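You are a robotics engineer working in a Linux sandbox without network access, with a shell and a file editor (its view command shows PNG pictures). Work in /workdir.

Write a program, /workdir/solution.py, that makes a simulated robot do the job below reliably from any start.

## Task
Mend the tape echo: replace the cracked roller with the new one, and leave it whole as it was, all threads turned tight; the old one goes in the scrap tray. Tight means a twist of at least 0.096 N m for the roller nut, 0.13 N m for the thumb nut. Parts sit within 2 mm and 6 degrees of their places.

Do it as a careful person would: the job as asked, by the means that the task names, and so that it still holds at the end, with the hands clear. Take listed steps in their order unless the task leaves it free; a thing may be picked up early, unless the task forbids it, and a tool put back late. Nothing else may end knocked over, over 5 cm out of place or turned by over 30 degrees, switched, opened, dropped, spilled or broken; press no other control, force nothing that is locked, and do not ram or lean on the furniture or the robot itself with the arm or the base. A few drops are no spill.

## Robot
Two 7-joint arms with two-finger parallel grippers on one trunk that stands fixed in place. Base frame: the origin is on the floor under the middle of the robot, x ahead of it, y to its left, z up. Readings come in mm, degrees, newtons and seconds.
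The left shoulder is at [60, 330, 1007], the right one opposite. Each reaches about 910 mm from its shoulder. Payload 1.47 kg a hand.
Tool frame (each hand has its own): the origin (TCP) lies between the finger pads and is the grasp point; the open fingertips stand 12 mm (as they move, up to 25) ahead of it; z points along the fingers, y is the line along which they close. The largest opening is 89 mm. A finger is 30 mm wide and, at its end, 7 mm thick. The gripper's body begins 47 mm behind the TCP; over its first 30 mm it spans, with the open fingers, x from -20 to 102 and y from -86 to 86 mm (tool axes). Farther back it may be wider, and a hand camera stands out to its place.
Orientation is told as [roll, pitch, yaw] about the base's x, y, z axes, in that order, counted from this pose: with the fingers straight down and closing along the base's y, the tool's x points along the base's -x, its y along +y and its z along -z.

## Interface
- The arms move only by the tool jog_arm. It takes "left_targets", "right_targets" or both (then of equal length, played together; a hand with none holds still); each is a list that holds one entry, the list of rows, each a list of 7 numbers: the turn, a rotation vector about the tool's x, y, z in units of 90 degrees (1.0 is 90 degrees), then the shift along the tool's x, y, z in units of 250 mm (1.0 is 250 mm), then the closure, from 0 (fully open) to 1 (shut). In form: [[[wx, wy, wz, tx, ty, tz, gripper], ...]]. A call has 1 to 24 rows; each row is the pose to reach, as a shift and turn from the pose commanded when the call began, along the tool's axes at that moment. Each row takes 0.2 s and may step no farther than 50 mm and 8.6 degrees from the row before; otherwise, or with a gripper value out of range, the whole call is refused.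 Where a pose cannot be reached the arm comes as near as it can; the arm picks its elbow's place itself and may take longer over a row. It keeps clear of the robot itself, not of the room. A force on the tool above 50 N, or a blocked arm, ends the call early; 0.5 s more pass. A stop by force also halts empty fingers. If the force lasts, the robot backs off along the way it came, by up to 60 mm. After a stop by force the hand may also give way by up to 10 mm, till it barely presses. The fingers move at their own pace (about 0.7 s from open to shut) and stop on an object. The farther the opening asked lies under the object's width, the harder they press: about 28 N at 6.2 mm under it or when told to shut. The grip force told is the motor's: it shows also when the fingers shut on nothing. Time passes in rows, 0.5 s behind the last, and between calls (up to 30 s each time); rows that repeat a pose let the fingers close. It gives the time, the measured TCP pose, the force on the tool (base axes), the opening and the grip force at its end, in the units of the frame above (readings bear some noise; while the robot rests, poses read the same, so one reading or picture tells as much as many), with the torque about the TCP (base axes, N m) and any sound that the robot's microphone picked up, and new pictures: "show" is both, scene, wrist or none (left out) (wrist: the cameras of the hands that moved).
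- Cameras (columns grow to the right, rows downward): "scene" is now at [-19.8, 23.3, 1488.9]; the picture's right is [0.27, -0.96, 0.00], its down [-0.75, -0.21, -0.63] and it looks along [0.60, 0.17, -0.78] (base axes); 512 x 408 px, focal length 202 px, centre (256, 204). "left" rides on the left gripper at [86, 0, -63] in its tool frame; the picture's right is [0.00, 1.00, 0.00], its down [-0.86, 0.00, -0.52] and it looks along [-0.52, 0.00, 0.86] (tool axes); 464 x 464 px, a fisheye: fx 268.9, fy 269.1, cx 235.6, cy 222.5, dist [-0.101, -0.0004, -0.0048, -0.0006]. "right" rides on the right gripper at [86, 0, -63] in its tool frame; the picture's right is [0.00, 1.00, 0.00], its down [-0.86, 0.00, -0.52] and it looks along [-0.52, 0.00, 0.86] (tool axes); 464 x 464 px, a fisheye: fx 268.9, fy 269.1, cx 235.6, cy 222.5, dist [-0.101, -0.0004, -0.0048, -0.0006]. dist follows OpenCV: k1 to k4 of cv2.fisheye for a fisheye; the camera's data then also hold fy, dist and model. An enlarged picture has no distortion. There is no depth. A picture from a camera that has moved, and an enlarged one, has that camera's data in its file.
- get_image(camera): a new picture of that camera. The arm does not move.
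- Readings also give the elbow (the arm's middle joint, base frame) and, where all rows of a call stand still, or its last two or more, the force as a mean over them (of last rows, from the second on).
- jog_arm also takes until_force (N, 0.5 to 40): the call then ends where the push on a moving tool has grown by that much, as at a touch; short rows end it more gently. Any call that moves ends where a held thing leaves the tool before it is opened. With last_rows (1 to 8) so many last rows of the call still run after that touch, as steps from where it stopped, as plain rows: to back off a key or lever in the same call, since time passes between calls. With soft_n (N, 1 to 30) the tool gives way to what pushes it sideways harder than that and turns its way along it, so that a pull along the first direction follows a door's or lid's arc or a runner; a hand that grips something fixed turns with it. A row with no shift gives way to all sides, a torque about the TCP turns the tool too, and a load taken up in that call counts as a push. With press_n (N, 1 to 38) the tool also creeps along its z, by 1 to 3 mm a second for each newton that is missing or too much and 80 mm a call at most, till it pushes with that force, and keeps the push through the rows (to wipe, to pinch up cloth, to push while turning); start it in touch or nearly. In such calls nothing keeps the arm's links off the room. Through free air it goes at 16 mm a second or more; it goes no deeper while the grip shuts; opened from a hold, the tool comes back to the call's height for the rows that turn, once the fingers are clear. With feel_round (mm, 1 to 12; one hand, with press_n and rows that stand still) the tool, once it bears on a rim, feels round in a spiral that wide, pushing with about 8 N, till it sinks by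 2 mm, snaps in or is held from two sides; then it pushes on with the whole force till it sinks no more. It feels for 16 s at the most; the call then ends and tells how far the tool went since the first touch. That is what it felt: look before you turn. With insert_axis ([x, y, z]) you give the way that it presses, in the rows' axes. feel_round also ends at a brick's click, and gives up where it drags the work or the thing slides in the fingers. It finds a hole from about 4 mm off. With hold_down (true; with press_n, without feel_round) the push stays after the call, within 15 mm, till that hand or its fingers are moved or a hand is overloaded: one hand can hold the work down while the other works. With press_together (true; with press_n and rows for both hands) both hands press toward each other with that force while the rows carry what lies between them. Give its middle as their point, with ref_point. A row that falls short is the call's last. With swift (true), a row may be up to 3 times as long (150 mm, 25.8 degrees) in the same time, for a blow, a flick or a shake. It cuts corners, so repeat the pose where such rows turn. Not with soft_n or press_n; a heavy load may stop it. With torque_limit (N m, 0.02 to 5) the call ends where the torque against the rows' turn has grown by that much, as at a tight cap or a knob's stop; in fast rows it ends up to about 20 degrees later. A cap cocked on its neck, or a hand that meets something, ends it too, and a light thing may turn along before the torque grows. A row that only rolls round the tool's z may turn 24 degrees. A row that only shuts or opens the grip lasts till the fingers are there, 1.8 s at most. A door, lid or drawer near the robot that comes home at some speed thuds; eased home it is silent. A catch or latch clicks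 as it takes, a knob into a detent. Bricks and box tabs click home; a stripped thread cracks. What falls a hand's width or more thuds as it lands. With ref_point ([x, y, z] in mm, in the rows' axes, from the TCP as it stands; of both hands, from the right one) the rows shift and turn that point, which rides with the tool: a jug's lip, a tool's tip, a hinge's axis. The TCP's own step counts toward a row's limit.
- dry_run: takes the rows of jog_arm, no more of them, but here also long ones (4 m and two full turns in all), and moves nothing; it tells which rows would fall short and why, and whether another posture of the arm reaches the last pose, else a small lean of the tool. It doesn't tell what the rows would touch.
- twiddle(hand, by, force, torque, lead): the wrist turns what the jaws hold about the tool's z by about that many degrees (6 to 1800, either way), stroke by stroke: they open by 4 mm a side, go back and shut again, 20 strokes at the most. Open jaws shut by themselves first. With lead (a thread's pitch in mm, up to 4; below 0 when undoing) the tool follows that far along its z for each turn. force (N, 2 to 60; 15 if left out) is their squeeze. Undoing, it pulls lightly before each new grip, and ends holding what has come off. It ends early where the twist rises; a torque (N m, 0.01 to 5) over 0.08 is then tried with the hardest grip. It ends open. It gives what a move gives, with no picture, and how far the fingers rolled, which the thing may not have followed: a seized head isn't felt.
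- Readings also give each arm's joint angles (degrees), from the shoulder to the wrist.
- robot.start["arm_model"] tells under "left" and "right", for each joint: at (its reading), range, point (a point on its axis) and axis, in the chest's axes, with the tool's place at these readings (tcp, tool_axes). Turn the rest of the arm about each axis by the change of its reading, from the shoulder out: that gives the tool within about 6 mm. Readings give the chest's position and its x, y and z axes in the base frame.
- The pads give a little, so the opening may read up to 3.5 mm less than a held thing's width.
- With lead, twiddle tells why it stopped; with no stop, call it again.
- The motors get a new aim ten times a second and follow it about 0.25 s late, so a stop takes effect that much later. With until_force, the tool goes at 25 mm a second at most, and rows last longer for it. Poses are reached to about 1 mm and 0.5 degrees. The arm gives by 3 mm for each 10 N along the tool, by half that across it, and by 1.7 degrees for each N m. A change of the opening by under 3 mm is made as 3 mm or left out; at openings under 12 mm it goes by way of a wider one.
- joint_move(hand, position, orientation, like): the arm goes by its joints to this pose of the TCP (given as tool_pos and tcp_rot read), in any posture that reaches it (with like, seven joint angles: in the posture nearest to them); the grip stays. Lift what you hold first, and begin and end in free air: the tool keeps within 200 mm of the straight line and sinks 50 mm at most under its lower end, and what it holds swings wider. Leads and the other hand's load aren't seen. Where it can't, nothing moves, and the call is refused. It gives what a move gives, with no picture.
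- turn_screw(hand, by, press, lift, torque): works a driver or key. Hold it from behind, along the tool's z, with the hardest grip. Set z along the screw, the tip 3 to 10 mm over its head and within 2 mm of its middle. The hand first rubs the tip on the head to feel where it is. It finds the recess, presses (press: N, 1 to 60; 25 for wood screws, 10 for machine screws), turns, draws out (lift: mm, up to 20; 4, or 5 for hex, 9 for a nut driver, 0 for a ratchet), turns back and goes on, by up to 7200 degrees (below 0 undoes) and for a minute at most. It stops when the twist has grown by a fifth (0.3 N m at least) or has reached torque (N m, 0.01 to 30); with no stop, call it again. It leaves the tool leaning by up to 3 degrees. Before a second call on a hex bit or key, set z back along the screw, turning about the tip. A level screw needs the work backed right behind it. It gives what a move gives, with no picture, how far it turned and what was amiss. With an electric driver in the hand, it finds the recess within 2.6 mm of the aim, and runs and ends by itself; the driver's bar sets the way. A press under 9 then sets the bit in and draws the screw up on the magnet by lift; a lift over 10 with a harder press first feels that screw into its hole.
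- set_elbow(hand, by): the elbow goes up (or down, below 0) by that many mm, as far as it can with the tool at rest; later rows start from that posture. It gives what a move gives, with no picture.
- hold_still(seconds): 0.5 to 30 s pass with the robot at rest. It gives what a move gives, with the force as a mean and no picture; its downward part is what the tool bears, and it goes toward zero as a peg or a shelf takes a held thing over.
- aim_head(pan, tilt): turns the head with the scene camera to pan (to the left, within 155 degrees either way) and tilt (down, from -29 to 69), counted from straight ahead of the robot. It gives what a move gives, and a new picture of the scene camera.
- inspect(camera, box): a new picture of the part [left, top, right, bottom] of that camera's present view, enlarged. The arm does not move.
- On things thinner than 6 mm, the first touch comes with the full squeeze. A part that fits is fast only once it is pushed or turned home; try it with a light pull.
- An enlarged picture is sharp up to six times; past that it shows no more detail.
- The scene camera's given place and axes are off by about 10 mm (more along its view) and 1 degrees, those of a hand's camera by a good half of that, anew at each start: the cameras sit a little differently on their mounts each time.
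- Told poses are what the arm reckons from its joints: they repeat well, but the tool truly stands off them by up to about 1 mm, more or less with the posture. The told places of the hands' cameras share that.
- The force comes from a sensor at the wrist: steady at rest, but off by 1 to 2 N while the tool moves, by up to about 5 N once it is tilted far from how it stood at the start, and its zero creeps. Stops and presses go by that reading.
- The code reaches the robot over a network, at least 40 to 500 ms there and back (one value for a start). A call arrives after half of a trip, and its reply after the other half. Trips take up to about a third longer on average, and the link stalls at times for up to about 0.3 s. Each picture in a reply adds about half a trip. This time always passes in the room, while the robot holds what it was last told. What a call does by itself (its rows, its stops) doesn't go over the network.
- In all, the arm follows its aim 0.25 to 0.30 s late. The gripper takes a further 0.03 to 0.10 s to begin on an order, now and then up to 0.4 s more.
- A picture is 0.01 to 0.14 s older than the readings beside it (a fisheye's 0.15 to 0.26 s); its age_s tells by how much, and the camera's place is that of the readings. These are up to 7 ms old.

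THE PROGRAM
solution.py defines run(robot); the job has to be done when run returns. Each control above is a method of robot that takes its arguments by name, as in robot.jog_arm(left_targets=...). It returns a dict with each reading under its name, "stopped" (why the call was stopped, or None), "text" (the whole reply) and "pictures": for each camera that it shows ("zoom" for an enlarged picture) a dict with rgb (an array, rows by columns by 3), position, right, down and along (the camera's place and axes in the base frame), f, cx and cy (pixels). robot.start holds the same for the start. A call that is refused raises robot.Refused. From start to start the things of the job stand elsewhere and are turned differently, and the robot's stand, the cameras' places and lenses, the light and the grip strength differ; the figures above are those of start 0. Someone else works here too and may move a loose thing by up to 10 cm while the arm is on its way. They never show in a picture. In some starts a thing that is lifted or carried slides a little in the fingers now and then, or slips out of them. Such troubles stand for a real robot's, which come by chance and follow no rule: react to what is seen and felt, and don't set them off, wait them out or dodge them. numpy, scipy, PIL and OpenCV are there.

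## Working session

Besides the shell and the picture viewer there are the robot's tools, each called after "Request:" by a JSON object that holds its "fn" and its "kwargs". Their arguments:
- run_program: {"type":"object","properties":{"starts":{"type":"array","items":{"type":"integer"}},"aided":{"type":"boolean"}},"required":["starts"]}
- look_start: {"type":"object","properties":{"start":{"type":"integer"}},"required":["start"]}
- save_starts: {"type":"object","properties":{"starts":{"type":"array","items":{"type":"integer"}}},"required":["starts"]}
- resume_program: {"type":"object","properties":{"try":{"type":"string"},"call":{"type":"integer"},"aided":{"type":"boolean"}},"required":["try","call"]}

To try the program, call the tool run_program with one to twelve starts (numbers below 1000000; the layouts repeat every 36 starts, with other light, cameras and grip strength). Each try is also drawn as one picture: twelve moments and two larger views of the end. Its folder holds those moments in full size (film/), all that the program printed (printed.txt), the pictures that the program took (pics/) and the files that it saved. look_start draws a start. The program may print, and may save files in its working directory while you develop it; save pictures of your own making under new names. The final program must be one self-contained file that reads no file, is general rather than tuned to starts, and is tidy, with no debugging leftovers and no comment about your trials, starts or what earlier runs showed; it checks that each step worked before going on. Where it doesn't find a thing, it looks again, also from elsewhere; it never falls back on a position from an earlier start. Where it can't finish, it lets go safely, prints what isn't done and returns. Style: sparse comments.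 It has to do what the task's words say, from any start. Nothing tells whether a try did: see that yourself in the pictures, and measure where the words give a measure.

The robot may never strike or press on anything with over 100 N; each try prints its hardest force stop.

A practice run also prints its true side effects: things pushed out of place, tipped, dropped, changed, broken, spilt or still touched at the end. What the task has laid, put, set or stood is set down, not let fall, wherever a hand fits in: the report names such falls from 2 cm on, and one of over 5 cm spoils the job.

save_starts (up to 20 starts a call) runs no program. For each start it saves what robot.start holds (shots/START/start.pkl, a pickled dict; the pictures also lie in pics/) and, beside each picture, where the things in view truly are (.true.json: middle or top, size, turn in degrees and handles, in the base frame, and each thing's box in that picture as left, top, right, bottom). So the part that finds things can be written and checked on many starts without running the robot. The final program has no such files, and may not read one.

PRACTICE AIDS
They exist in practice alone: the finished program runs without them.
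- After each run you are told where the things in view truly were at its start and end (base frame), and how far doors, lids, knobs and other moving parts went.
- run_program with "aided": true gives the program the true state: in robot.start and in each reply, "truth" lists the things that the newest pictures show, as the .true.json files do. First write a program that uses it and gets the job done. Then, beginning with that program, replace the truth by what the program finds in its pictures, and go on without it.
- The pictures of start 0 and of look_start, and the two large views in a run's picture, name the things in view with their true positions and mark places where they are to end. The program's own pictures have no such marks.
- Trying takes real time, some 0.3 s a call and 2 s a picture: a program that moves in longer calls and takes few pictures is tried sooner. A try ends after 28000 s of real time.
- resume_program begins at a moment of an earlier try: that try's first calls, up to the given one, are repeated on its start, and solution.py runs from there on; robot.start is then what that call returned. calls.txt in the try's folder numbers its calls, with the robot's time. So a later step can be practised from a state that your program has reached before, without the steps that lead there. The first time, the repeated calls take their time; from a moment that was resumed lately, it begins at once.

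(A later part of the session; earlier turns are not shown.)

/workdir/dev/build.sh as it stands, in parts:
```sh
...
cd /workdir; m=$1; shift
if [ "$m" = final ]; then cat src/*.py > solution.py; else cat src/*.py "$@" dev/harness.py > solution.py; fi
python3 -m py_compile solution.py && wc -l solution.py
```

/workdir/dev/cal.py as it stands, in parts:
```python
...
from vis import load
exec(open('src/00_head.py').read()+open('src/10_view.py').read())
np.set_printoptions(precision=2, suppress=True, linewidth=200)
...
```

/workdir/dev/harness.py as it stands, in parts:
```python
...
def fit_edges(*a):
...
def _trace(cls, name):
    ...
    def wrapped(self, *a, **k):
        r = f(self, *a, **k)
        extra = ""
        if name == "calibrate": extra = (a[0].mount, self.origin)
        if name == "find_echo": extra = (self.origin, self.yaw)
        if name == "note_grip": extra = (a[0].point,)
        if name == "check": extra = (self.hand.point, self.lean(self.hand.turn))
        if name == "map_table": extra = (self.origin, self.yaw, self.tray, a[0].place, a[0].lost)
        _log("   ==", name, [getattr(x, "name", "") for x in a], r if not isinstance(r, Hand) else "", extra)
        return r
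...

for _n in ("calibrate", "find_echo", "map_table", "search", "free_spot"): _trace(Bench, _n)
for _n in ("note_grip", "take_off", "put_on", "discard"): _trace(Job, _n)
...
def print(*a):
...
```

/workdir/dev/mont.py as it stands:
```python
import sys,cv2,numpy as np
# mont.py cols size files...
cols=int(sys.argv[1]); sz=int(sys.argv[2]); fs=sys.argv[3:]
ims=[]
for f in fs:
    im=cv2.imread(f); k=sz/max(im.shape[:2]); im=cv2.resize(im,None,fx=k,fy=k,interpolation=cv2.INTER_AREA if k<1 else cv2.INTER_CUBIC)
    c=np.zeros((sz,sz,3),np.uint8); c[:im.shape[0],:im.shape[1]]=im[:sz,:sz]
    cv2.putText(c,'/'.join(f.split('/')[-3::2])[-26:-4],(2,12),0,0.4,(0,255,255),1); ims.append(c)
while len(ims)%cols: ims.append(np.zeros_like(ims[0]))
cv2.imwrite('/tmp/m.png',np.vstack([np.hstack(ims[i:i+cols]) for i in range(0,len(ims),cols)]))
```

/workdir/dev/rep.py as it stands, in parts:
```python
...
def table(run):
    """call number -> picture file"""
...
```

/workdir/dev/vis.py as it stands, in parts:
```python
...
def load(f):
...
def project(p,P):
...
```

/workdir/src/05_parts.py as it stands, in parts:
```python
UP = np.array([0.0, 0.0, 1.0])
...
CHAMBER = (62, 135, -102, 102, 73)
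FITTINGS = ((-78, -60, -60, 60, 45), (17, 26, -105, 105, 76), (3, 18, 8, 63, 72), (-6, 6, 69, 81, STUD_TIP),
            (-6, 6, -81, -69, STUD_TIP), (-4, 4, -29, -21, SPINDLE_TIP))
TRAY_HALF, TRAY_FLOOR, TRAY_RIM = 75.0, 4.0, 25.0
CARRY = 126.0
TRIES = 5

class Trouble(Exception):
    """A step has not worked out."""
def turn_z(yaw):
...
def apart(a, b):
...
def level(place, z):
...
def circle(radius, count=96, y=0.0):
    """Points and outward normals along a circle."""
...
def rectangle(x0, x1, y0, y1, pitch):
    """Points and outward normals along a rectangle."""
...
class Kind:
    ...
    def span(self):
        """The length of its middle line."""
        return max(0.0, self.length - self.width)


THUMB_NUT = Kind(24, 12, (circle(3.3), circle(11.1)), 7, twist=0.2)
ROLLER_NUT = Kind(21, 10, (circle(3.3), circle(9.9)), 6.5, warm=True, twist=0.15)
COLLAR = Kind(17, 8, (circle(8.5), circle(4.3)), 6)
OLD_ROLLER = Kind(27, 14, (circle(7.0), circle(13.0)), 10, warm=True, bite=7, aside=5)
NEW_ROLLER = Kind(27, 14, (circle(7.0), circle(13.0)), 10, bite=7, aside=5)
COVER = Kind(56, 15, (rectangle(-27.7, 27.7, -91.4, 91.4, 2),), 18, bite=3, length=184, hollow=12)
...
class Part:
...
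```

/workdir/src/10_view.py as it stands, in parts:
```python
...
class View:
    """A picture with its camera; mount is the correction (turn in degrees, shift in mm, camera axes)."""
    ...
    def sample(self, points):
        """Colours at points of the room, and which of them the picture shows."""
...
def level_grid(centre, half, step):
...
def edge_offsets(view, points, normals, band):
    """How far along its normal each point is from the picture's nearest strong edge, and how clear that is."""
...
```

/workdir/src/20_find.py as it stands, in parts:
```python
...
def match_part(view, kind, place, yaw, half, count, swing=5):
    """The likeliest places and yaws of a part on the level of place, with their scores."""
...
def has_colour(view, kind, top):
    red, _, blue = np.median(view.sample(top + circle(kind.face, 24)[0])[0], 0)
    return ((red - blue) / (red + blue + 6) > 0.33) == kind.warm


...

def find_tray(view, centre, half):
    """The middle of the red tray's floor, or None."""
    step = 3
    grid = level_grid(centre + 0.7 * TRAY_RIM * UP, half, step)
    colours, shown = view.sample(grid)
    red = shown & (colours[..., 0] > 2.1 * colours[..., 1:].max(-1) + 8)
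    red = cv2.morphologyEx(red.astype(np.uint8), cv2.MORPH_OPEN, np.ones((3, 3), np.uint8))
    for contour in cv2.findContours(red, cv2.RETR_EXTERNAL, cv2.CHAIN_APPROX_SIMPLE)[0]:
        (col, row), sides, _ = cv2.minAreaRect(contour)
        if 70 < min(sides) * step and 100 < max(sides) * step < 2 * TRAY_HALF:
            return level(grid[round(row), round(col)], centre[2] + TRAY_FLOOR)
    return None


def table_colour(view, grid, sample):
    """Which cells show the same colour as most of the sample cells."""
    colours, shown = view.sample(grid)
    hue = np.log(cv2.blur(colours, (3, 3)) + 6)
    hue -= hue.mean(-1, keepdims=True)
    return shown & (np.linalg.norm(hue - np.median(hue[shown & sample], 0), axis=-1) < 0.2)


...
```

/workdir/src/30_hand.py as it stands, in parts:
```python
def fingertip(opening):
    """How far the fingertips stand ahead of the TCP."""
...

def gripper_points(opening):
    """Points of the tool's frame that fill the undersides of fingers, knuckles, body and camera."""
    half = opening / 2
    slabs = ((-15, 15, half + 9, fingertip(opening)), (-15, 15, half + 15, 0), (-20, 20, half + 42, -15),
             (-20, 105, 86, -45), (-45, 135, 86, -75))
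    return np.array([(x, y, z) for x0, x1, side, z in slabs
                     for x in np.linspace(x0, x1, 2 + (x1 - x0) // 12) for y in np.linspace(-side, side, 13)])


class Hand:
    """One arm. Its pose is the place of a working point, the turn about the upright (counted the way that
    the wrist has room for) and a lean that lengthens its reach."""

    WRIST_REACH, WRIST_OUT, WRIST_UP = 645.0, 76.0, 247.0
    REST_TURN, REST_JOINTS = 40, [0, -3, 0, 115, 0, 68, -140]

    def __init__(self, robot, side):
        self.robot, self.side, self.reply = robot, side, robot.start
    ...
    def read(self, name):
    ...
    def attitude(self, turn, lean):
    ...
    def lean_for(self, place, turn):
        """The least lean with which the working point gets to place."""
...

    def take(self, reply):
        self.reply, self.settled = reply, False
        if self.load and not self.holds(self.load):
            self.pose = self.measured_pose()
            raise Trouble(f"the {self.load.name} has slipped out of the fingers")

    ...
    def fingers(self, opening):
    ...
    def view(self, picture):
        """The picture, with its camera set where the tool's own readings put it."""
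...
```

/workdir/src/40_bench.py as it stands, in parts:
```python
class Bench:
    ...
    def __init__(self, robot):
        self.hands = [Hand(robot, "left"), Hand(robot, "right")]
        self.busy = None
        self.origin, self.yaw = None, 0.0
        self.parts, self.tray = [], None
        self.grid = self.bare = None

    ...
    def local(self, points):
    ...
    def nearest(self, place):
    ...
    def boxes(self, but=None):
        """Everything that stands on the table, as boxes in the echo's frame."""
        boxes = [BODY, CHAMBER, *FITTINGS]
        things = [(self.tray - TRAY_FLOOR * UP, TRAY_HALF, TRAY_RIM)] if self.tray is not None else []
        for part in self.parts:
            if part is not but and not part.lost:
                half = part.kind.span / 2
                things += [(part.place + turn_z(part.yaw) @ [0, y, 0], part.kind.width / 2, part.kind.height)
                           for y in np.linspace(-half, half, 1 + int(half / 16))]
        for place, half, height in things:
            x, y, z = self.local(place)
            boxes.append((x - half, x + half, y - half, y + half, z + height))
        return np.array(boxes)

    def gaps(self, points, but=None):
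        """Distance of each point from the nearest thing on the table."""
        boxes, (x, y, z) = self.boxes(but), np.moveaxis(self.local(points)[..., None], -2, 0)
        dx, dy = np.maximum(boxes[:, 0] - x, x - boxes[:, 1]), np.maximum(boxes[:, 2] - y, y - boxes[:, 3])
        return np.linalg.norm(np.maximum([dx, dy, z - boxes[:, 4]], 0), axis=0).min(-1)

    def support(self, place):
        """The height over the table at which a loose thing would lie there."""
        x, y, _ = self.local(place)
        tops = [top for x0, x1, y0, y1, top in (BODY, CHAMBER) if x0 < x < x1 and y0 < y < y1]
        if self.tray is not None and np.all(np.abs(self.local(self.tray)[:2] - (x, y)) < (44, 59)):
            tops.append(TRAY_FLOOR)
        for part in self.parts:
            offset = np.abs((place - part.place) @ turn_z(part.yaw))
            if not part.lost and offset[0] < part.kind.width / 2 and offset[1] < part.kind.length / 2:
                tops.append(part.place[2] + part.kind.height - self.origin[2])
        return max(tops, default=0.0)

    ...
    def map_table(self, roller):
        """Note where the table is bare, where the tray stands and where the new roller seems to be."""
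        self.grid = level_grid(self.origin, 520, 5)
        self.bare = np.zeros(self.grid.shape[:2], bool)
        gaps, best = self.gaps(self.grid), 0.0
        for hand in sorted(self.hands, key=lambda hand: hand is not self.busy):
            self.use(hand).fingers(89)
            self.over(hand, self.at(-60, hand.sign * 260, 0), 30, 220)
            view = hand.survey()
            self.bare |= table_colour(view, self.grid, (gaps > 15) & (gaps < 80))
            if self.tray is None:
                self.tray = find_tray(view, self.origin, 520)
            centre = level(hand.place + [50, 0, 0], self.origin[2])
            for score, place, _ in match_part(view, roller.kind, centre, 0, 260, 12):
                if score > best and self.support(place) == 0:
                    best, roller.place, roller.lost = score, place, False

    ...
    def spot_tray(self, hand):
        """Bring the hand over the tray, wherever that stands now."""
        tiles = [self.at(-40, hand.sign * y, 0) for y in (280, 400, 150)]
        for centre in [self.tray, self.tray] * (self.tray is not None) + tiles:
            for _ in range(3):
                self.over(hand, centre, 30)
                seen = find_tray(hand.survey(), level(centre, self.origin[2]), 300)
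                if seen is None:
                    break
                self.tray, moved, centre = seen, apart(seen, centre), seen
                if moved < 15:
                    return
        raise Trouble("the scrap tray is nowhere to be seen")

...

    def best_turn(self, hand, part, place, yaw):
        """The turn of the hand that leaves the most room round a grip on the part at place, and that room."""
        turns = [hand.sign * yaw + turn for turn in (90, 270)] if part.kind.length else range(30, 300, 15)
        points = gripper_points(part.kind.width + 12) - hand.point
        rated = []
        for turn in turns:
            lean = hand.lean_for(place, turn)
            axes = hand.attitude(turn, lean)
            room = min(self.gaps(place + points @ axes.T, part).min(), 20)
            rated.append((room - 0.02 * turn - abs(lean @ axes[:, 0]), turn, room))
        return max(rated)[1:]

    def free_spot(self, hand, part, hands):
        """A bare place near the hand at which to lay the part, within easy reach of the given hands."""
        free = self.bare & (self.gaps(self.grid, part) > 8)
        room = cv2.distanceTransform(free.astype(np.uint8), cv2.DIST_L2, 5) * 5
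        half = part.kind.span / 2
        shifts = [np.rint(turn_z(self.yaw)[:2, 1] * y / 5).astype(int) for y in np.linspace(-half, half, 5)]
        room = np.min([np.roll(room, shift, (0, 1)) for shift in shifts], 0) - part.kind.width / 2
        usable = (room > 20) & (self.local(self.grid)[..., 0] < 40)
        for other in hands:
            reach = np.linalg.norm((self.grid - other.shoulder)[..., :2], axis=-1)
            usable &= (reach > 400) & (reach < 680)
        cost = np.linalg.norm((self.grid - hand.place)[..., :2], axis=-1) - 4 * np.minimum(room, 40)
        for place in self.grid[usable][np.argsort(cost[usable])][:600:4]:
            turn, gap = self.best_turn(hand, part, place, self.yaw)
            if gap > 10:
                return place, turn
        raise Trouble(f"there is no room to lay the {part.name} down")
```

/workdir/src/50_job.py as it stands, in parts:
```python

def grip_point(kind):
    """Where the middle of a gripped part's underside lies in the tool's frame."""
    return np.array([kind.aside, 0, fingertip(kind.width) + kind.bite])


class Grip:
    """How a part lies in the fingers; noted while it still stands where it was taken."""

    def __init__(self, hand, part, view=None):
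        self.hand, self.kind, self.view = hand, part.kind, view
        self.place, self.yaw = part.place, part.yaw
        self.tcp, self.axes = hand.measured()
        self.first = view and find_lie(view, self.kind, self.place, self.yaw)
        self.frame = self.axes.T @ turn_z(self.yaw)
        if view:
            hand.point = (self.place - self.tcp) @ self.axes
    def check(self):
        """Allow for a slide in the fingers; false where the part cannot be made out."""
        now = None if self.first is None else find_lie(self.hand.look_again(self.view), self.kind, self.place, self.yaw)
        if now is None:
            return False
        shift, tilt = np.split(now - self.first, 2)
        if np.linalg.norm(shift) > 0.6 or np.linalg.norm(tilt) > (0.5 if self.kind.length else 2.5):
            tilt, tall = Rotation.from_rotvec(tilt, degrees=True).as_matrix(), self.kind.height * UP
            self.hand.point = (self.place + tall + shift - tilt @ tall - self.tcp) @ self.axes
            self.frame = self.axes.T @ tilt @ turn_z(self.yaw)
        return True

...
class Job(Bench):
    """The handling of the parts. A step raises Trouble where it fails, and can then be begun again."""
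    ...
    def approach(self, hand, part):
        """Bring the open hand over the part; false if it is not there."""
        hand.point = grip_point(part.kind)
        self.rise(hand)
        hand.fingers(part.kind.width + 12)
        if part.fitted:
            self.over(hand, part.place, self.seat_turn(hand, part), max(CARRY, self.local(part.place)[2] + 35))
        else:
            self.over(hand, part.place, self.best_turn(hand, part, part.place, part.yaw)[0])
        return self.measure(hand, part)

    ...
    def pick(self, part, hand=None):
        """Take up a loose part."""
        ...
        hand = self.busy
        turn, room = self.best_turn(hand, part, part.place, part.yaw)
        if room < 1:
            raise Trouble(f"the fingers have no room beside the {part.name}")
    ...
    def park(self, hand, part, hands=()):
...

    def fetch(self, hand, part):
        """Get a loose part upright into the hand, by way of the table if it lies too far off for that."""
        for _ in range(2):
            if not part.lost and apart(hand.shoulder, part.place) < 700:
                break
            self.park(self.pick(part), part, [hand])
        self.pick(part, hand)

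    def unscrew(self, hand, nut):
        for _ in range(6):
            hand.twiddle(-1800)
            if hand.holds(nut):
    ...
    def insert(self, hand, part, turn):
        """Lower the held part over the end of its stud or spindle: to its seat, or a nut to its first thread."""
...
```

View /tmp/m.png

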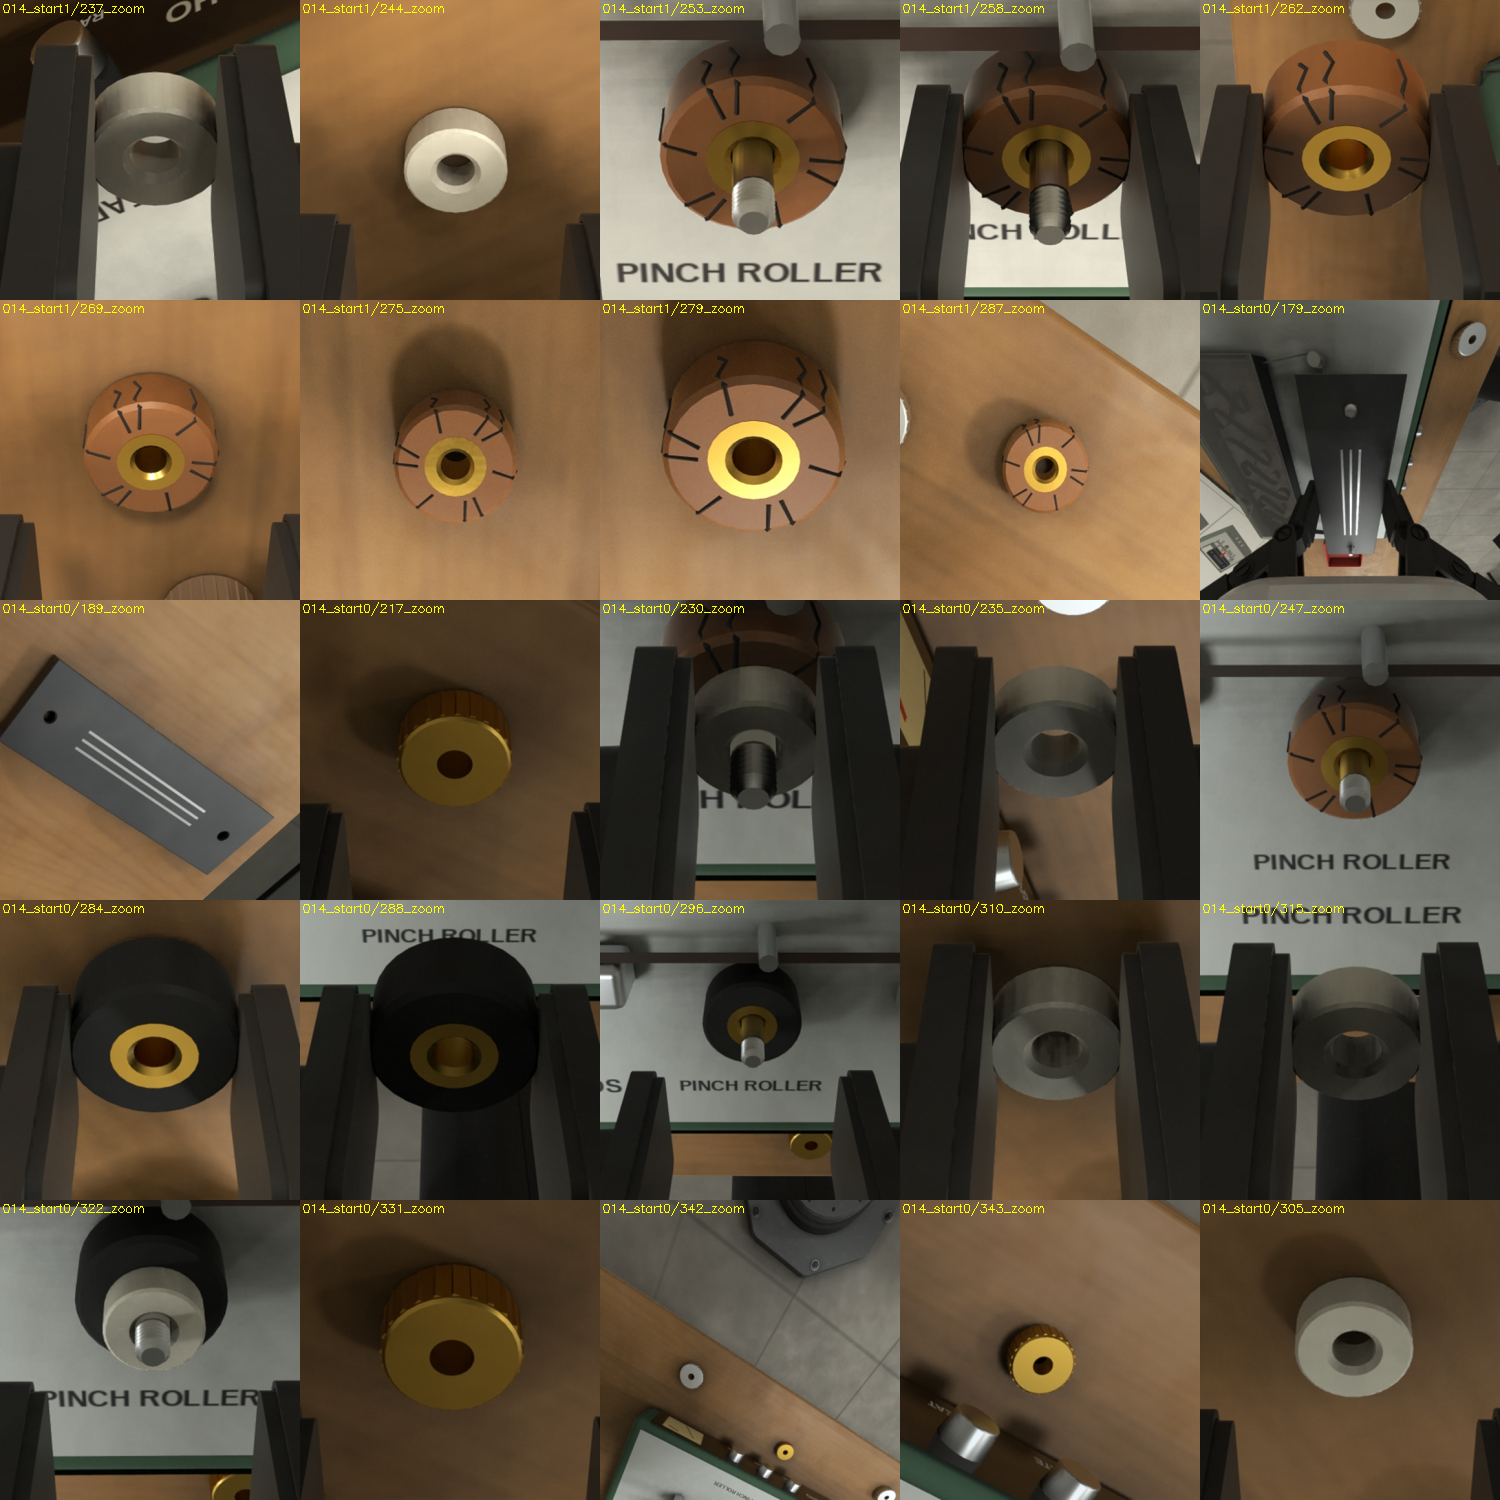

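```bash
cd /workdir; cat > dev/off.py <<'EOF'
import sys,glob,pickle,numpy as np,cv2
sys.path.insert(0,'/workdir/dev')
from vis import load
import rep
src=''.join(open(f).read() for f in sorted(glob.glob('/workdir/src/*.py')))
exec(src)
np.set_printoptions(precision=2,suppress=True,linewidth=200)
KINDS={"thumb nut":THUMB_NUT,"roller nut":ROLLER_NUT,"spacer collar":COLLAR,"cracked roller":OLD_ROLLER,"new roller":NEW_ROLLER,"head cover":COVER}
def sights(run,f=None,name=None,n=None):
    d,t=rep.table(run)
    for s in d['sights']:
        if (f and s['f']!=f) or (name and s['name']!=name) or (n and s['n'] not in n): continue
        k=max(c for c in t if c<=s['n'])
        v=View(load(t[k])); v.axes,v.origin=s['axes'],s['origin']
        yield s,v,KINDS[s['name']]
EOF
cat > /tmp/t.py <<'EOF'
exec(open('/workdir/dev/off.py').read())
for s,v,k in sights('014_start1',n=[245,235]):
    m=match_part(v,k,s['place'],0,6,1)[0]; top=m[1]+k.height*UP
    for e in k.edges:
        o,c,step=edge_offsets(v,top+e[0],e[1],1.0)
        print(step,o[::3],c[::3])
    ch,sh=fit_edges(v,k.edges[0],top,0,(3,3,.01,.01,.01,.01,.5)); print(ch,sh)
    im=cv2.resize(v.rgb.astype(np.uint8)[:,:,::-1],None,fx=2,fy=2)
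    for e in k.edges:
        for p in v.project(top+ch[:3]+e[0]): cv2.circle(im,(int(2*p[0]+1),int(2*p[1]+1)),1,(255,0,0),-1)
cv2.imwrite('/tmp/m.png',im)
EOF
python3 /tmp/t.py
```

```text
0.06717150868894041 [-0.02 -0.02 -0.15 -0.12 -0.09  0.16  0.21  0.23  0.3   0.26 -0.05  0.25  0.29 -0.   -0.01  0.07  0.12  0.05  0.03  0.04  0.04  0.01 -0.01 -0.    0.02  0.01 -0.04 -0.03  0.01 -0.03 -0.06 -0.06] [1. 1. 1. 1. 1. 1. 1. 1. 1. 1. 1. 1. 1. 1. 1. 1. 1. 1. 1. 1. 1. 1. 1. 1. 1. 1. 1. 1. 1. 1. 1. 1.]
0.0671715086889404 [ 0.07  0.89  0.01 -0.13  0.06  0.14  0.13  0.15  0.16  1.07  0.18  0.19  0.15  0.14  0.1   0.54  0.93 -0.01 -0.03 -0.07 -0.08  0.45 -0.11 -0.17 -0.07 -0.01 -0.06  0.09  0.15 -0.13 -0.1  -0.06] [1.   1.   1.   0.37 0.86 0.43 0.71 1.   1.   1.   1.   1.   1.   0.72 0.52 1.   0.83 0.52 1.   1.   1.   1.   1.   1.   1.   1.   1.   1.   1.   1.   1.   1.  ]
[-0.05  0.14  0.   -0.   -0.   -0.    0.09] 0.7329470708381652
0.04891283887986845 [-0.04 -0.03  0.03  0.1   0.15  0.16  0.19  0.22  0.3   0.26  0.22  0.21  0.21  0.17  0.1   0.05  0.05  0.   -0.1  -0.13 -0.15 -0.18 -0.24 -0.24 -0.24 -0.27 -0.29 -0.24 -0.19 -0.21 -0.16 -0.09] [1. 1. 1. 1. 1. 1. 1. 1. 1. 1. 1. 1. 1. 1. 1. 1. 1. 1. 1. 1. 1. 1. 1. 1. 1. 1. 1. 1. 1. 1. 1. 1.]
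0.04891283887986845 [-0.06 -0.06 -0.04 -0.01  0.01  0.04  0.05  0.38  0.03  0.42  0.05  0.4   0.07  0.03  0.04  0.64  0.   -0.03 -0.03 -0.06 -0.08 -0.05 -0.1  -0.12 -0.12 -0.14 -0.13 -0.13 -0.14 -0.11 -0.1  -0.09] [1.   1.   1.   1.   1.   0.85 0.74 0.52 0.59 1.   0.57 0.82 0.88 0.86 1.   1.   1.   1.   1.   1.   1.   1.   1.   1.   1.   1.   1.   1.   1.   1.   1.   1.  ]
[-0.04  0.25  0.   -0.   -0.   -0.   -0.01] 0.9405027122571349
```

View /tmp/m.png

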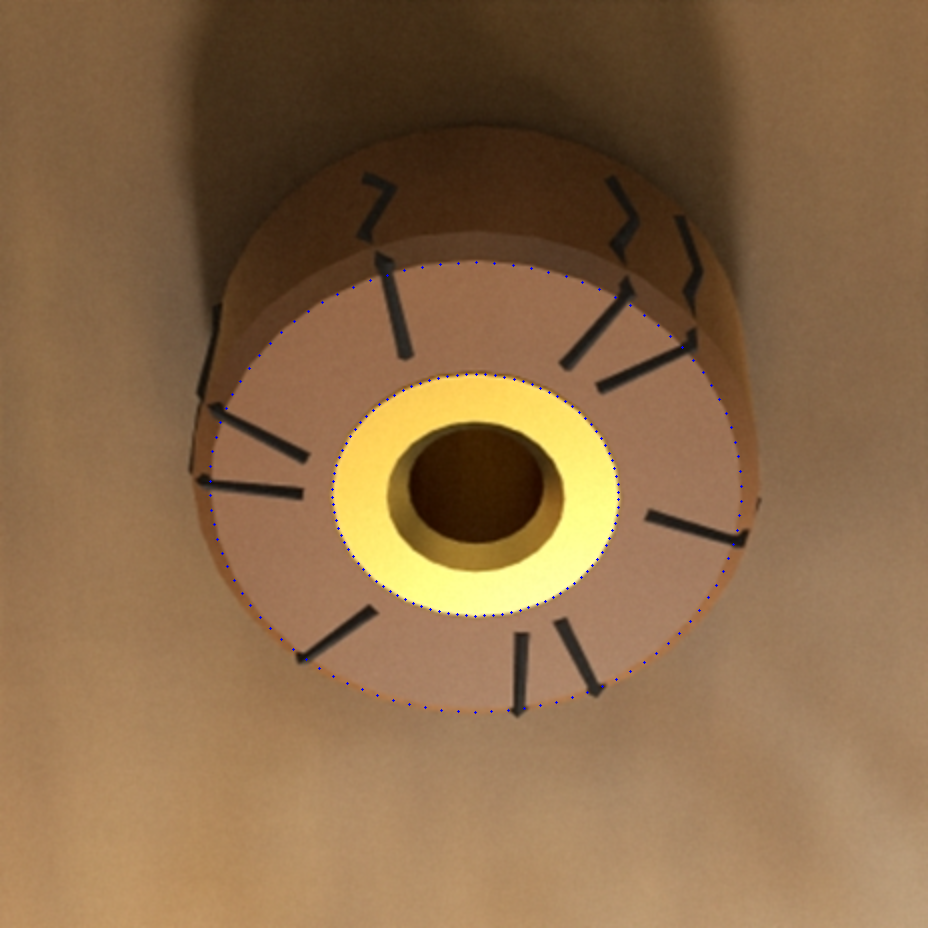

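```bash
cd /workdir; cat > /tmp/t.py <<'EOF'
exec(open('/workdir/dev/off.py').read())
import collections
R=collections.defaultdict(list)
for run in ('014_start0','014_start1','014_start8'):
  for s,v,k in sights(run,f='sight'):
    m=match_part(v,k,s['place'],s['yaw'],s['a'][0],1)
    if not m or m[0][0]<0.3: continue
    top=m[0][1]+k.height*UP
    r,g,b=np.median(v.sample(top+circle(k.face,24)[0])[0],0)
    R[s['name'],run[-1]].append(((r-b)/(r+b+6),r))
for k in sorted(R): a=np.array(R[k]); print(k,len(a),'warm',a[:,0].min().round(2),np.median(a[:,0]).round(2),a[:,0].max().round(2),'red',a[:,1].min().round(),a[:,1].max().round())
EOF
python3 /tmp/t.py; grep -h "== calibrate\|== find_echo\|== map_table" runs/014_*/log.txt | cut -c1-230; grep -h -A2 "unscrew" runs/014_start1/log.txt | cut -c1-260 | head -12
```

```text
('cracked roller', '0') 4 warm 0.37 0.41 0.42 red 34.0 79.0
('cracked roller', '1') 15 warm 0.29 0.36 0.44 red 54.0 169.0
('cracked roller', '8') 4 warm 0.38 0.43 0.46 red 35.0 90.0
('head cover', '0') 4 warm -0.01 0.0 0.01 red 57.0 83.0
('head cover', '1') 4 warm 0.05 0.06 0.07 red 58.0 74.0
('head cover', '8') 4 warm 0.04 0.04 0.05 red 60.0 89.0
('new roller', '0') 4 warm 0.02 0.03 0.15 red 29.0 54.0
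('new roller', '1') 1 warm 0.06 0.06 0.06 red 56.0 56.0
('new roller', '8') 4 warm 0.01 0.05 0.08 red 20.0 40.0
('roller nut', '0') 8 warm 0.47 0.54 0.58 red 65.0 190.0
('roller nut', '1') 3 warm 0.56 0.56 0.56 red 112.0 141.0
('roller nut', '8') 3 warm 0.58 0.6 0.61 red 65.0 96.0
('spacer collar', '0') 6 warm 0.05 0.07 0.09 red 68.0 162.0
('spacer collar', '1') 3 warm 0.1 0.1 0.11 red 178.0 192.0
('spacer collar', '8') 9 warm 0.08 0.09 0.14 red 34.0 203.0
('thumb nut', '0') 24 warm -0.01 0.05 0.13 red 84.0 255.0
('thumb nut', '1') 24 warm 0.0 0.06 0.09 red 119.0 255.0
('thumb nut', '8') 24 warm -0.01 0.06 0.1 red 75.0 225.0
   == find_echo [] None (array([642.4,  82.4, 728. ]), np.float64(1.0))
   == calibrate [''] [639.33 155.02 837.79] (array([-0.01,  0.13,  0.15,  0.59, -1.82, -6.82]), array([640.64,  80.03, 738.79]))
   == calibrate [''] [639.95   5.17 838.89] (array([ 0.76, -0.01,  0.22, -4.45, -1.74, -0.52]), array([638.64,  80.16, 739.89]))
   == map_table ['new roller'] None (array([639.64,  80.09, 739.34]), np.float64(0.23797039278609158), array([651.64, 362.09, 743.34]), array([ 566.57, -126.94,  739.34]), False)
   == find_echo [] None (array([647.5, -67.4, 732. ]), np.float64(0.0))
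   == calibrate [''] [ 640.37 -145.32  839.39] (array([-0.11, -0.2 ,  0.25, -2.  ,  0.41, -8.24]), array([640.37, -70.32, 740.39]))
   == calibrate [''] [640.36   5.17 839.19] (array([-0.17,  0.03, -0.34,  0.81,  5.34,  1.85]), array([640.36, -69.83, 740.19]))
   == map_table ['new roller'] None (array([640.37, -70.08, 740.29]), np.float64(0.004439375786964963), array([655.37, 211.92, 744.29]), array([ 634.15, -317.71,  740.29]), False)
   == find_echo [] None (array([684.9,  85.1, 724. ]), np.float64(1.0))
   == calibrate [''] [689.88 154.98 838.79] (array([-0.32,  0.11, -0.61, -5.56,  2.14, -8.  ]), array([691.19,  79.99, 739.79]))
   == calibrate [''] [689.85   5.28 838.69] (array([-0.54, -0.16, -0.41, -2.4 ,  4.48, -6.27]), array([688.54,  80.27, 739.69]))
   == map_table ['new roller'] None (array([689.86,  80.13, 739.74]), np.float64(-0.01303713911051957), array([704.86, 359.13, 743.74]), array([569.75, -96.62, 739.74]), False)
98 t209 take_off/lift_off/unscrew/twiddle l {'by': -1800, 'force': 20, 'lead': -1.0} p [640.5, 5.0, 868.6] [-0.2, 0.0, -40.3] F [-0.2, 0.4, -0.2] Mz 0.02 op 36.1 0.0 j7 159.9 el 175.1
      > fingers rolled: -860.0
      > strokes: 6
99 t283 take_off/lift_off/unscrew/twiddle l {'by': -1800, 'force': 20, 'lead': -1.0} p [640.7, 4.6, 872.4] [0.0, -0.7, -40.9] F [-0.3, 0.2, 0.0] Mz 0.01 op 36.1 0.1 j7 160.2 el 178.9
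      > fingers rolled: -900.0
      > strokes: 6
100 t327 take_off/lift_off/unscrew/twiddle l {'by': -1800, 'force': 20, 'lead': -1.0} p [639.7, 5.3, 878.8] [0.4, -0.8, -41.1] F [-0.4, 0.1, -0.5] Mz 0.01 op 24.0 28.1 j7 160.4 el 180.0
      > fingers rolled: -540.0
      > strokes: 4
--
124 t435 take_off/lift_off/unscrew/twiddle r {'by': -1800, 'force': 20, 'lead': -1.0} p [639.8, -145.3, 868.6] [-0.4, -0.5, -0.5] F [0.3, -0.5, 0.2] Mz -0.01 op 36.1 0.0 j7 -150.1 el -321.0
      > fingers rolled: -901.0
```

```bash
cd /workdir; cat > /tmp/t.py <<'EOF'
exec(open('/workdir/dev/off.py').read())
ims=[]
for s,v,k in sights('014_start0',n=[308,312]):
  for z in (30,):
    g=level_grid([570,90,740+z],60,0.25); c,sh=v.sample(g); im=(c*sh[...,None]).astype(np.uint8)[::-1,::-1,::-1].copy()
    for t in range(-60,61,10):
        cv2.putText(im,str(570+t-640),(0,int(240-t*4)+4),0,.35,(0,255,255),1); cv2.putText(im,str(90+t-80),(int(240-t*4)-8,10),0,.35,(0,255,255),1)
    ims.append(im); print(v.origin)
d,t=rep.table('014_start0'); s,v,k=next(sights('014_start0',n=[308])); w=View(load(t[307]),np.array([-0.01,0.13,0.15,0.59,-1.82,-6.82]))
g=level_grid([570,90,770],60,0.25); c,sh=w.sample(g); im=(c*sh[...,None]).astype(np.uint8)[::-1,::-1,::-1].copy()
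for t in range(-60,61,10):
        cv2.putText(im,str(570+t-640),(0,int(240-t*4)+4),0,.35,(0,255,255),1); cv2.putText(im,str(90+t-80),(int(240-t*4)-8,10),0,.35,(0,255,255),1)
cv2.imwrite('/tmp/m.png',np.hstack(ims+[im]))
EOF
python3 /tmp/t.py
```

```text
[ 471.95  -20.73 1033.7 ]
[466.66  50.51 959.21]
```

View /tmp/m.png

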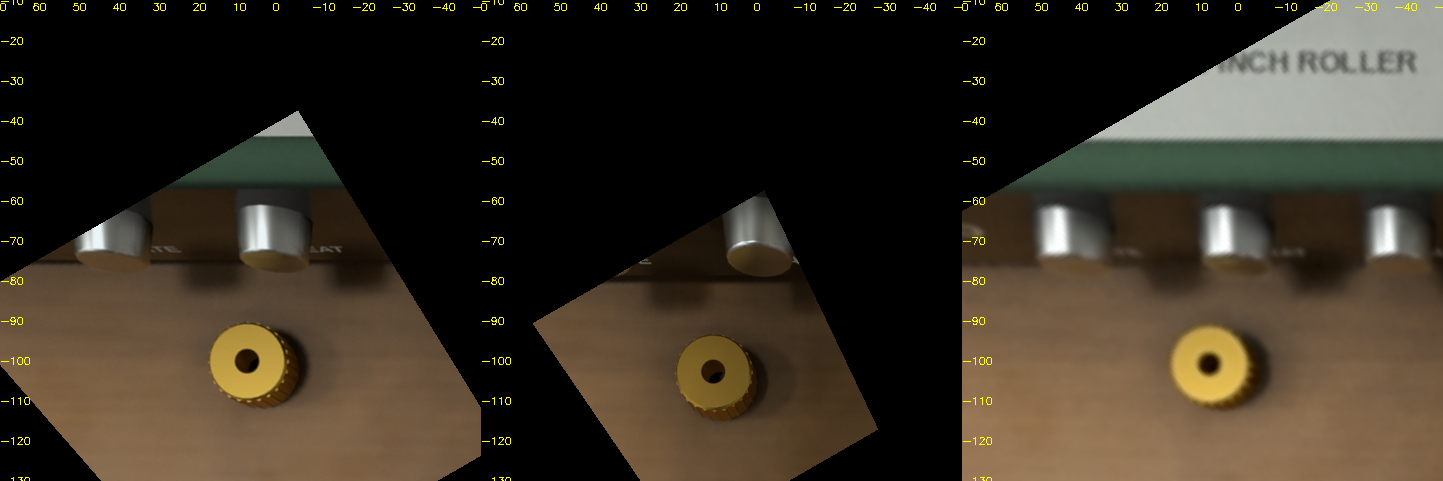

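```bash
cd /workdir; python3 - <<'EOF'
def sub(p,a,b,n=1):
    s=open(p).read(); assert s.count(a)>=1,(p,a); open(p,'w').write(s.replace(a,b))
def between(p,a,b,new):
    s=open(p).read(); i=s.index(a); j=s.index(b,i); open(p,'w').write(s[:i]+new+s[j:])
P='src/05_parts.py'
sub(P,"(-78, -60, -60, 60, 45)","(-77, -60, -50, 50, 42)")
sub(P,"TRIES = 5","TRIES = 8")
sub(P,'''        return max(0.0, self.length - self.width)
''','''        return max(0.0, self.length - self.width)

    @property
    def opening(self):
        """The opening with which the fingers pass round it."""
        return self.width + 9
''')
F='src/20_find.py'
sub(F,"    return ((red - blue) / (red + blue + 6) > 0.33) == kind.warm","    warmth = (red - blue) / (red + blue + 6)\n    return warmth > 0.17 if kind.warm else warmth < 0.28")
H='src/30_hand.py'
between(H,"def gripper_points","class Hand",'''def grip_point(kind):
    """Where the middle of a gripped part's underside lies in the tool's frame."""
    return np.array([kind.aside, 0, fingertip(kind.width) + kind.bite])


def gripper_points(opening):
    """Points of the tool's frame that fill the undersides of fingers, knuckles, body and camera, and its sight line."""
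    half = opening / 2
    slabs = ((-15, 15, half + 8, fingertip(opening)), (-15, 15, half + 15, 0), (-19, 19, half + 42, -15),
             (-20, 105, 86, -45), (-45, 135, 86, -75), (15, 25, 8, 0), (30, 45, 5, -15), (45, 60, 3, -30))
    return np.array([(x, y, z) for x0, x1, side, z in slabs
                     for x in np.linspace(x0, x1, 2 + (x1 - x0) // 12) for y in np.linspace(-side, side, 13)])


''')
sub(H,'''    def take(self, reply):''','''    def turn_range(self, place):
        away = place - self.shoulder
        inward = -self.sign * np.degrees(np.arctan2(away[1], away[0]))
        return 10 - inward, 335 - inward

    def take(self, reply):''')
B='src/40_bench.py'
between(B,"    def best_turn","    def free_spot",'''    def best_grip(self, hand, part, place, yaw, asides=(-11, -6, 6, 11)):
        """The hand's turn and the part's offset in the fingers that leave most room for a grip, and that room."""
        kind, (least, most) = part.kind, hand.turn_range(place)
        turns = hand.sign * yaw + np.array([90, 270]) if kind.length else hand.sign * self.yaw + np.arange(-40, 361, 10)
        points = gripper_points(kind.opening) - grip_point(kind)
        rated = []
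        for aside in (kind.aside, *asides):
            for turn in turns[(least < turns) & (turns < most)]:
                lean = hand.lean_for(place, turn)
                axes = hand.attitude(turn, lean)
                room = min(self.gaps(place + (points + [kind.aside - aside, 0, 0]) @ axes.T, part).min(), 20)
                rated.append((room - 0.02 * abs(turn - 40) - abs(lean @ axes[:, 0]), turn, aside, room))
            roomy = [grip for grip in rated if grip[-1] > 3]
            if roomy:
                return max(roomy)[1:]
        return max(rated, key=lambda grip: grip[-1])[1:]

''')
sub(B,"turn, gap = self.best_turn(hand, part, place, self.yaw)","turn, _, gap = self.best_grip(hand, part, place, self.yaw, ())")
sub(B,"4 * np.minimum(room, 40)","6 * np.minimum(room, 60)")
J='src/50_job.py'
between(J,"def grip_point","class Grip","")
sub(J,"part.kind.width + 12","part.kind.opening")
sub(J,"self.best_turn(hand, part, part.place, part.yaw)[0]","self.best_grip(hand, part, part.place, part.yaw)[0]")
sub(J,"turn, room = self.best_turn(hand, part, part.place, part.yaw)","turn, hand.point[0], room = self.best_grip(hand, part, part.place, part.yaw)")
sub(J,"if room < 1:","if room < 0.5:")
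between(J,"    def fetch","    def unscrew",'''    def fetch(self, hand, part):
        """Get a loose part squarely into the hand, by way of a free spot if it lies too far off or hemmed in."""
        for _ in range(3):
            near = not part.lost and apart(hand.shoulder, part.place) < 700
            holder = self.pick(part, hand if near else None)
            if near and abs(hand.point[0] - part.kind.aside) < 3:
                return
            self.park(holder, part, [hand])
        raise Trouble(f"the {part.name} is not to be gripped squarely")

''')
sub(J,'''        if np.linalg.norm(shift) > 0.6 or np.linalg.norm(tilt) > (0.5 if self.kind.length else 2.5):
''','''        ray = self.place - self.view.origin
        seeming = np.linalg.norm(np.cross(shift, ray)) / np.linalg.norm(ray)
        if seeming > 0.4 or np.linalg.norm(tilt) > (0.5 if self.kind.length else 3):
''')
sub(J,'''            hand.fingers(max(hand.read("opening"), part.kind.opening if part else 36))
''','''            if hand.closure == 1:
                hand.fingers(hand.read("opening") + 9)
''')
sub('dev/harness.py','for _n in ("calibrate", "find_echo", "map_table", "search", "free_spot")','for _n in ("calibrate", "find_echo", "map_table", "search", "free_spot")')
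EOF
grep -n "best_turn" src/*; echo "_MAX_TROUBLES = 7" > /tmp/x.py; dev/build.sh dev /tmp/x.py
cat > /tmp/t.py <<'EOF'
exec(open('/workdir/dev/off.py').read())
import time,types
st=pickle.load(open('/workdir/shots/0/start.pkl','rb'))
j=Job(types.SimpleNamespace(start=st)); j.origin=np.array([640.,80,740]); j.tray=np.array([655.,360,744])
for k,p in ((ROLLER_NUT,(546,97)),(COLLAR,(552,232)),(COLLAR,(568,0)),(NEW_ROLLER,(640,-88)),(THUMB_NUT,(640,257)),(THUMB_NUT,(600,80,798)),(COLLAR,(615,30,798)),(NEW_ROLLER,(655,360,744))):
    p=np.array(list(p)+[740.])[:3]; part=Part('x',k,p,0,p); j.parts=[part]; h=j.nearest(p); h.point=grip_point(k); t=time.time()
    print(p,h.side,j.best_grip(h,part,p,0),round(time.time()-t,2))
EOF
python3 /tmp/t.py
```

```text
1275 solution.py
[546.  97. 740.] left (np.float64(0.0), -11, np.float64(9.002113390714328)) 0.01
[552. 232. 740.] left (np.float64(0.0), 0.0, np.float64(9.0)) 0.01
[568.   0. 740.] left (np.float64(0.0), -11, np.float64(0.24780312103450797)) 0.03
[640. -88. 740.] right (np.float64(270.0), -11, np.float64(10.0)) 0.01
[640. 257. 740.] left (np.float64(270.0), 0.0, np.float64(3.6672665740498878)) 0.01
[600.  80. 798.] left (np.float64(-10.0), 0.0, np.float64(2.497696173368695)) 0.03
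[615.  30. 798.] left (np.float64(300.0), 0.0, np.float64(2.2179125071668295)) 0.03
[655. 360. 744.] left (np.float64(20.0), 5, np.float64(0.0)) 0.03
```

```bash
cd /workdir; cat > dev/ed.py <<'EOF'
P,V,F,H,B,J=['/workdir/src/'+n for n in ('05_parts.py','10_view.py','20_find.py','30_hand.py','40_bench.py','50_job.py')]
def sub(p,a,b):
    s=open(p).read(); assert s.count(a)>=1,(p,a); open(p,'w').write(s.replace(a,b))
def between(p,a,b,new):
    s=open(p).read(); i=s.index(a); j=s.index(b,i) if b else len(s); open(p,'w').write(s[:i]+new+s[j:])
EOF
python3 - <<'EOF'
exec(open('/workdir/dev/ed.py').read())
sub(P,"TRAY_HALF, TRAY_FLOOR, TRAY_RIM = 75.0, 4.0, 25.0","TRAY_X, TRAY_Y, TRAY_FLOOR, TRAY_RIM = 45.0, 60.0, 4.0, 25.0")
between(F,"def find_tray","def table_colour",'''def find_tray(view, centre, half):
    """The middle of the red tray's floor and its yaw, or None."""
    step = 3
    grid = level_grid(centre + 0.7 * TRAY_RIM * UP, half, step)
    colours, shown = view.sample(grid)
    red = shown & (colours[..., 0] > 2.1 * colours[..., 1:].max(-1) + 8)
    red = cv2.morphologyEx(red.astype(np.uint8), cv2.MORPH_OPEN, np.ones((3, 3), np.uint8))
    for contour in cv2.findContours(red, cv2.RETR_EXTERNAL, cv2.CHAIN_APPROX_SIMPLE)[0]:
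        (col, row), sides, angle = cv2.minAreaRect(contour)
        if 1.55 * TRAY_X < min(sides) * step and 1.65 * TRAY_Y < max(sides) * step < 2.5 * TRAY_Y:
            return level(grid[round(row), round(col)], centre[2] + TRAY_FLOOR), 90 * (sides[0] < sides[1]) - angle
    return None


''')
sub(B,"self.parts, self.tray = [], None","self.parts, self.tray, self.tray_yaw = [], None, 0.0")
sub(B,'''        things = [(self.tray - TRAY_FLOOR * UP, TRAY_HALF, TRAY_RIM)] if self.tray is not None else []
''','''        things = []
        if self.tray is not None:
            walls = rectangle(3 - TRAY_X, TRAY_X - 3, 3 - TRAY_Y, TRAY_Y - 3, 12)[0] @ turn_z(self.tray_yaw).T
            things = [(self.tray, TRAY_X - 15, 0)] + [(self.tray + wall, 6, TRAY_RIM - TRAY_FLOOR) for wall in walls]
''')
sub(B,"np.all(np.abs(self.local(self.tray)[:2] - (x, y)) < (44, 59))","np.all(np.abs((place - self.tray) @ turn_z(self.tray_yaw))[:2] < (TRAY_X, TRAY_Y))")
sub(B,'''            if self.tray is None:
                self.tray = find_tray(view, self.origin, 520)
''','''            if self.tray is None:
                self.tray, self.tray_yaw = find_tray(view, self.origin, 520) or (None, 0.0)
''')
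sub(B,'''                self.tray, moved, centre = seen, apart(seen, centre), seen
                if moved < 15:
                    return
''','''                self.tray, self.tray_yaw = seen
                if apart(self.tray, centre) < 15:
                    return
                centre = self.tray
''')
sub(B,"asides=(-11, -6, 6, 11)","asides=(-6, 6, -11, 11)")
sub(B,'''        boxes, (x, y, z) = self.boxes(but), np.moveaxis(self.local(points)[..., None], -2, 0)
        dx, dy = np.maximum(boxes[:, 0] - x, x - boxes[:, 1]), np.maximum(boxes[:, 2] - y, y - boxes[:, 3])
        return np.linalg.norm(np.maximum([dx, dy, z - boxes[:, 4]], 0), axis=0).min(-1)
''','''        x, y, z = np.moveaxis(self.local(points), -1, 0)
        gaps = np.full(x.shape, np.inf)
        for x0, x1, y0, y1, top in self.boxes(but):
            outside = np.maximum([np.maximum(x0 - x, x - x1), np.maximum(y0 - y, y - y1), z - top], 0)
            gaps = np.minimum(gaps, np.linalg.norm(outside, axis=0))
        return gaps
''')
sub('/workdir/dev/harness.py',"self.tray, a[0].place","self.tray, self.tray_yaw, a[0].place")
EOF
python3 /tmp/t.py; cat > /tmp/t2.py <<'EOF'
exec(open('/workdir/dev/off.py').read())
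class W:
    def __init__(s,yaw): s.yaw=yaw
    def sample(s,g):
        l=np.abs((g-[10,20,0])@turn_z(s.yaw)); m=(l[...,0]<45)&(l[...,1]<60)
        return np.where(m[...,None],[200,20,20],[100,100,100.]),np.ones(m.shape,bool)
for y in (0,10,-10,40,80,90): print(y,find_tray(W(y),np.zeros(3),200))
EOF
python3 /tmp/t2.py; dev/build.sh dev /tmp/x.py
```

```text
[546.  97. 740.] left (np.float64(0.0), -6, np.float64(4.0047528636956145)) 0.07
[552. 232. 740.] left (np.float64(0.0), 0.0, np.float64(9.0)) 0.04
[568.   0. 740.] left (np.float64(0.0), -11, np.float64(0.24780312103450797)) 0.19
[640. -88. 740.] right (np.float64(270.0), -6, np.float64(5.0)) 0.08
[640. 257. 740.] left (np.float64(270.0), 0.0, np.float64(8.0)) 0.04
[600.  80. 798.] left (np.float64(-10.0), 0.0, np.float64(2.497696173368695)) 0.2
[615.  30. 798.] left (np.float64(300.0), 0.0, np.float64(2.2179125071668295)) 0.19
[655. 360. 744.] left (np.float64(20.0), 5, np.float64(7.619185800331479)) 0.04
0 (array([ 9., 21.,  4.]), 0.0)
10 (array([ 9., 21.,  4.]), 10.007980346679688)
-10 (array([ 9., 21.,  4.]), -10.007980346679688)
40 (array([ 9., 21.,  4.]), 39.805572509765625)
80 (array([ 9., 21.,  4.]), 79.99201965332031)
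90 (array([ 9., 21.,  4.]), -90.0)
1282 solution.py
```

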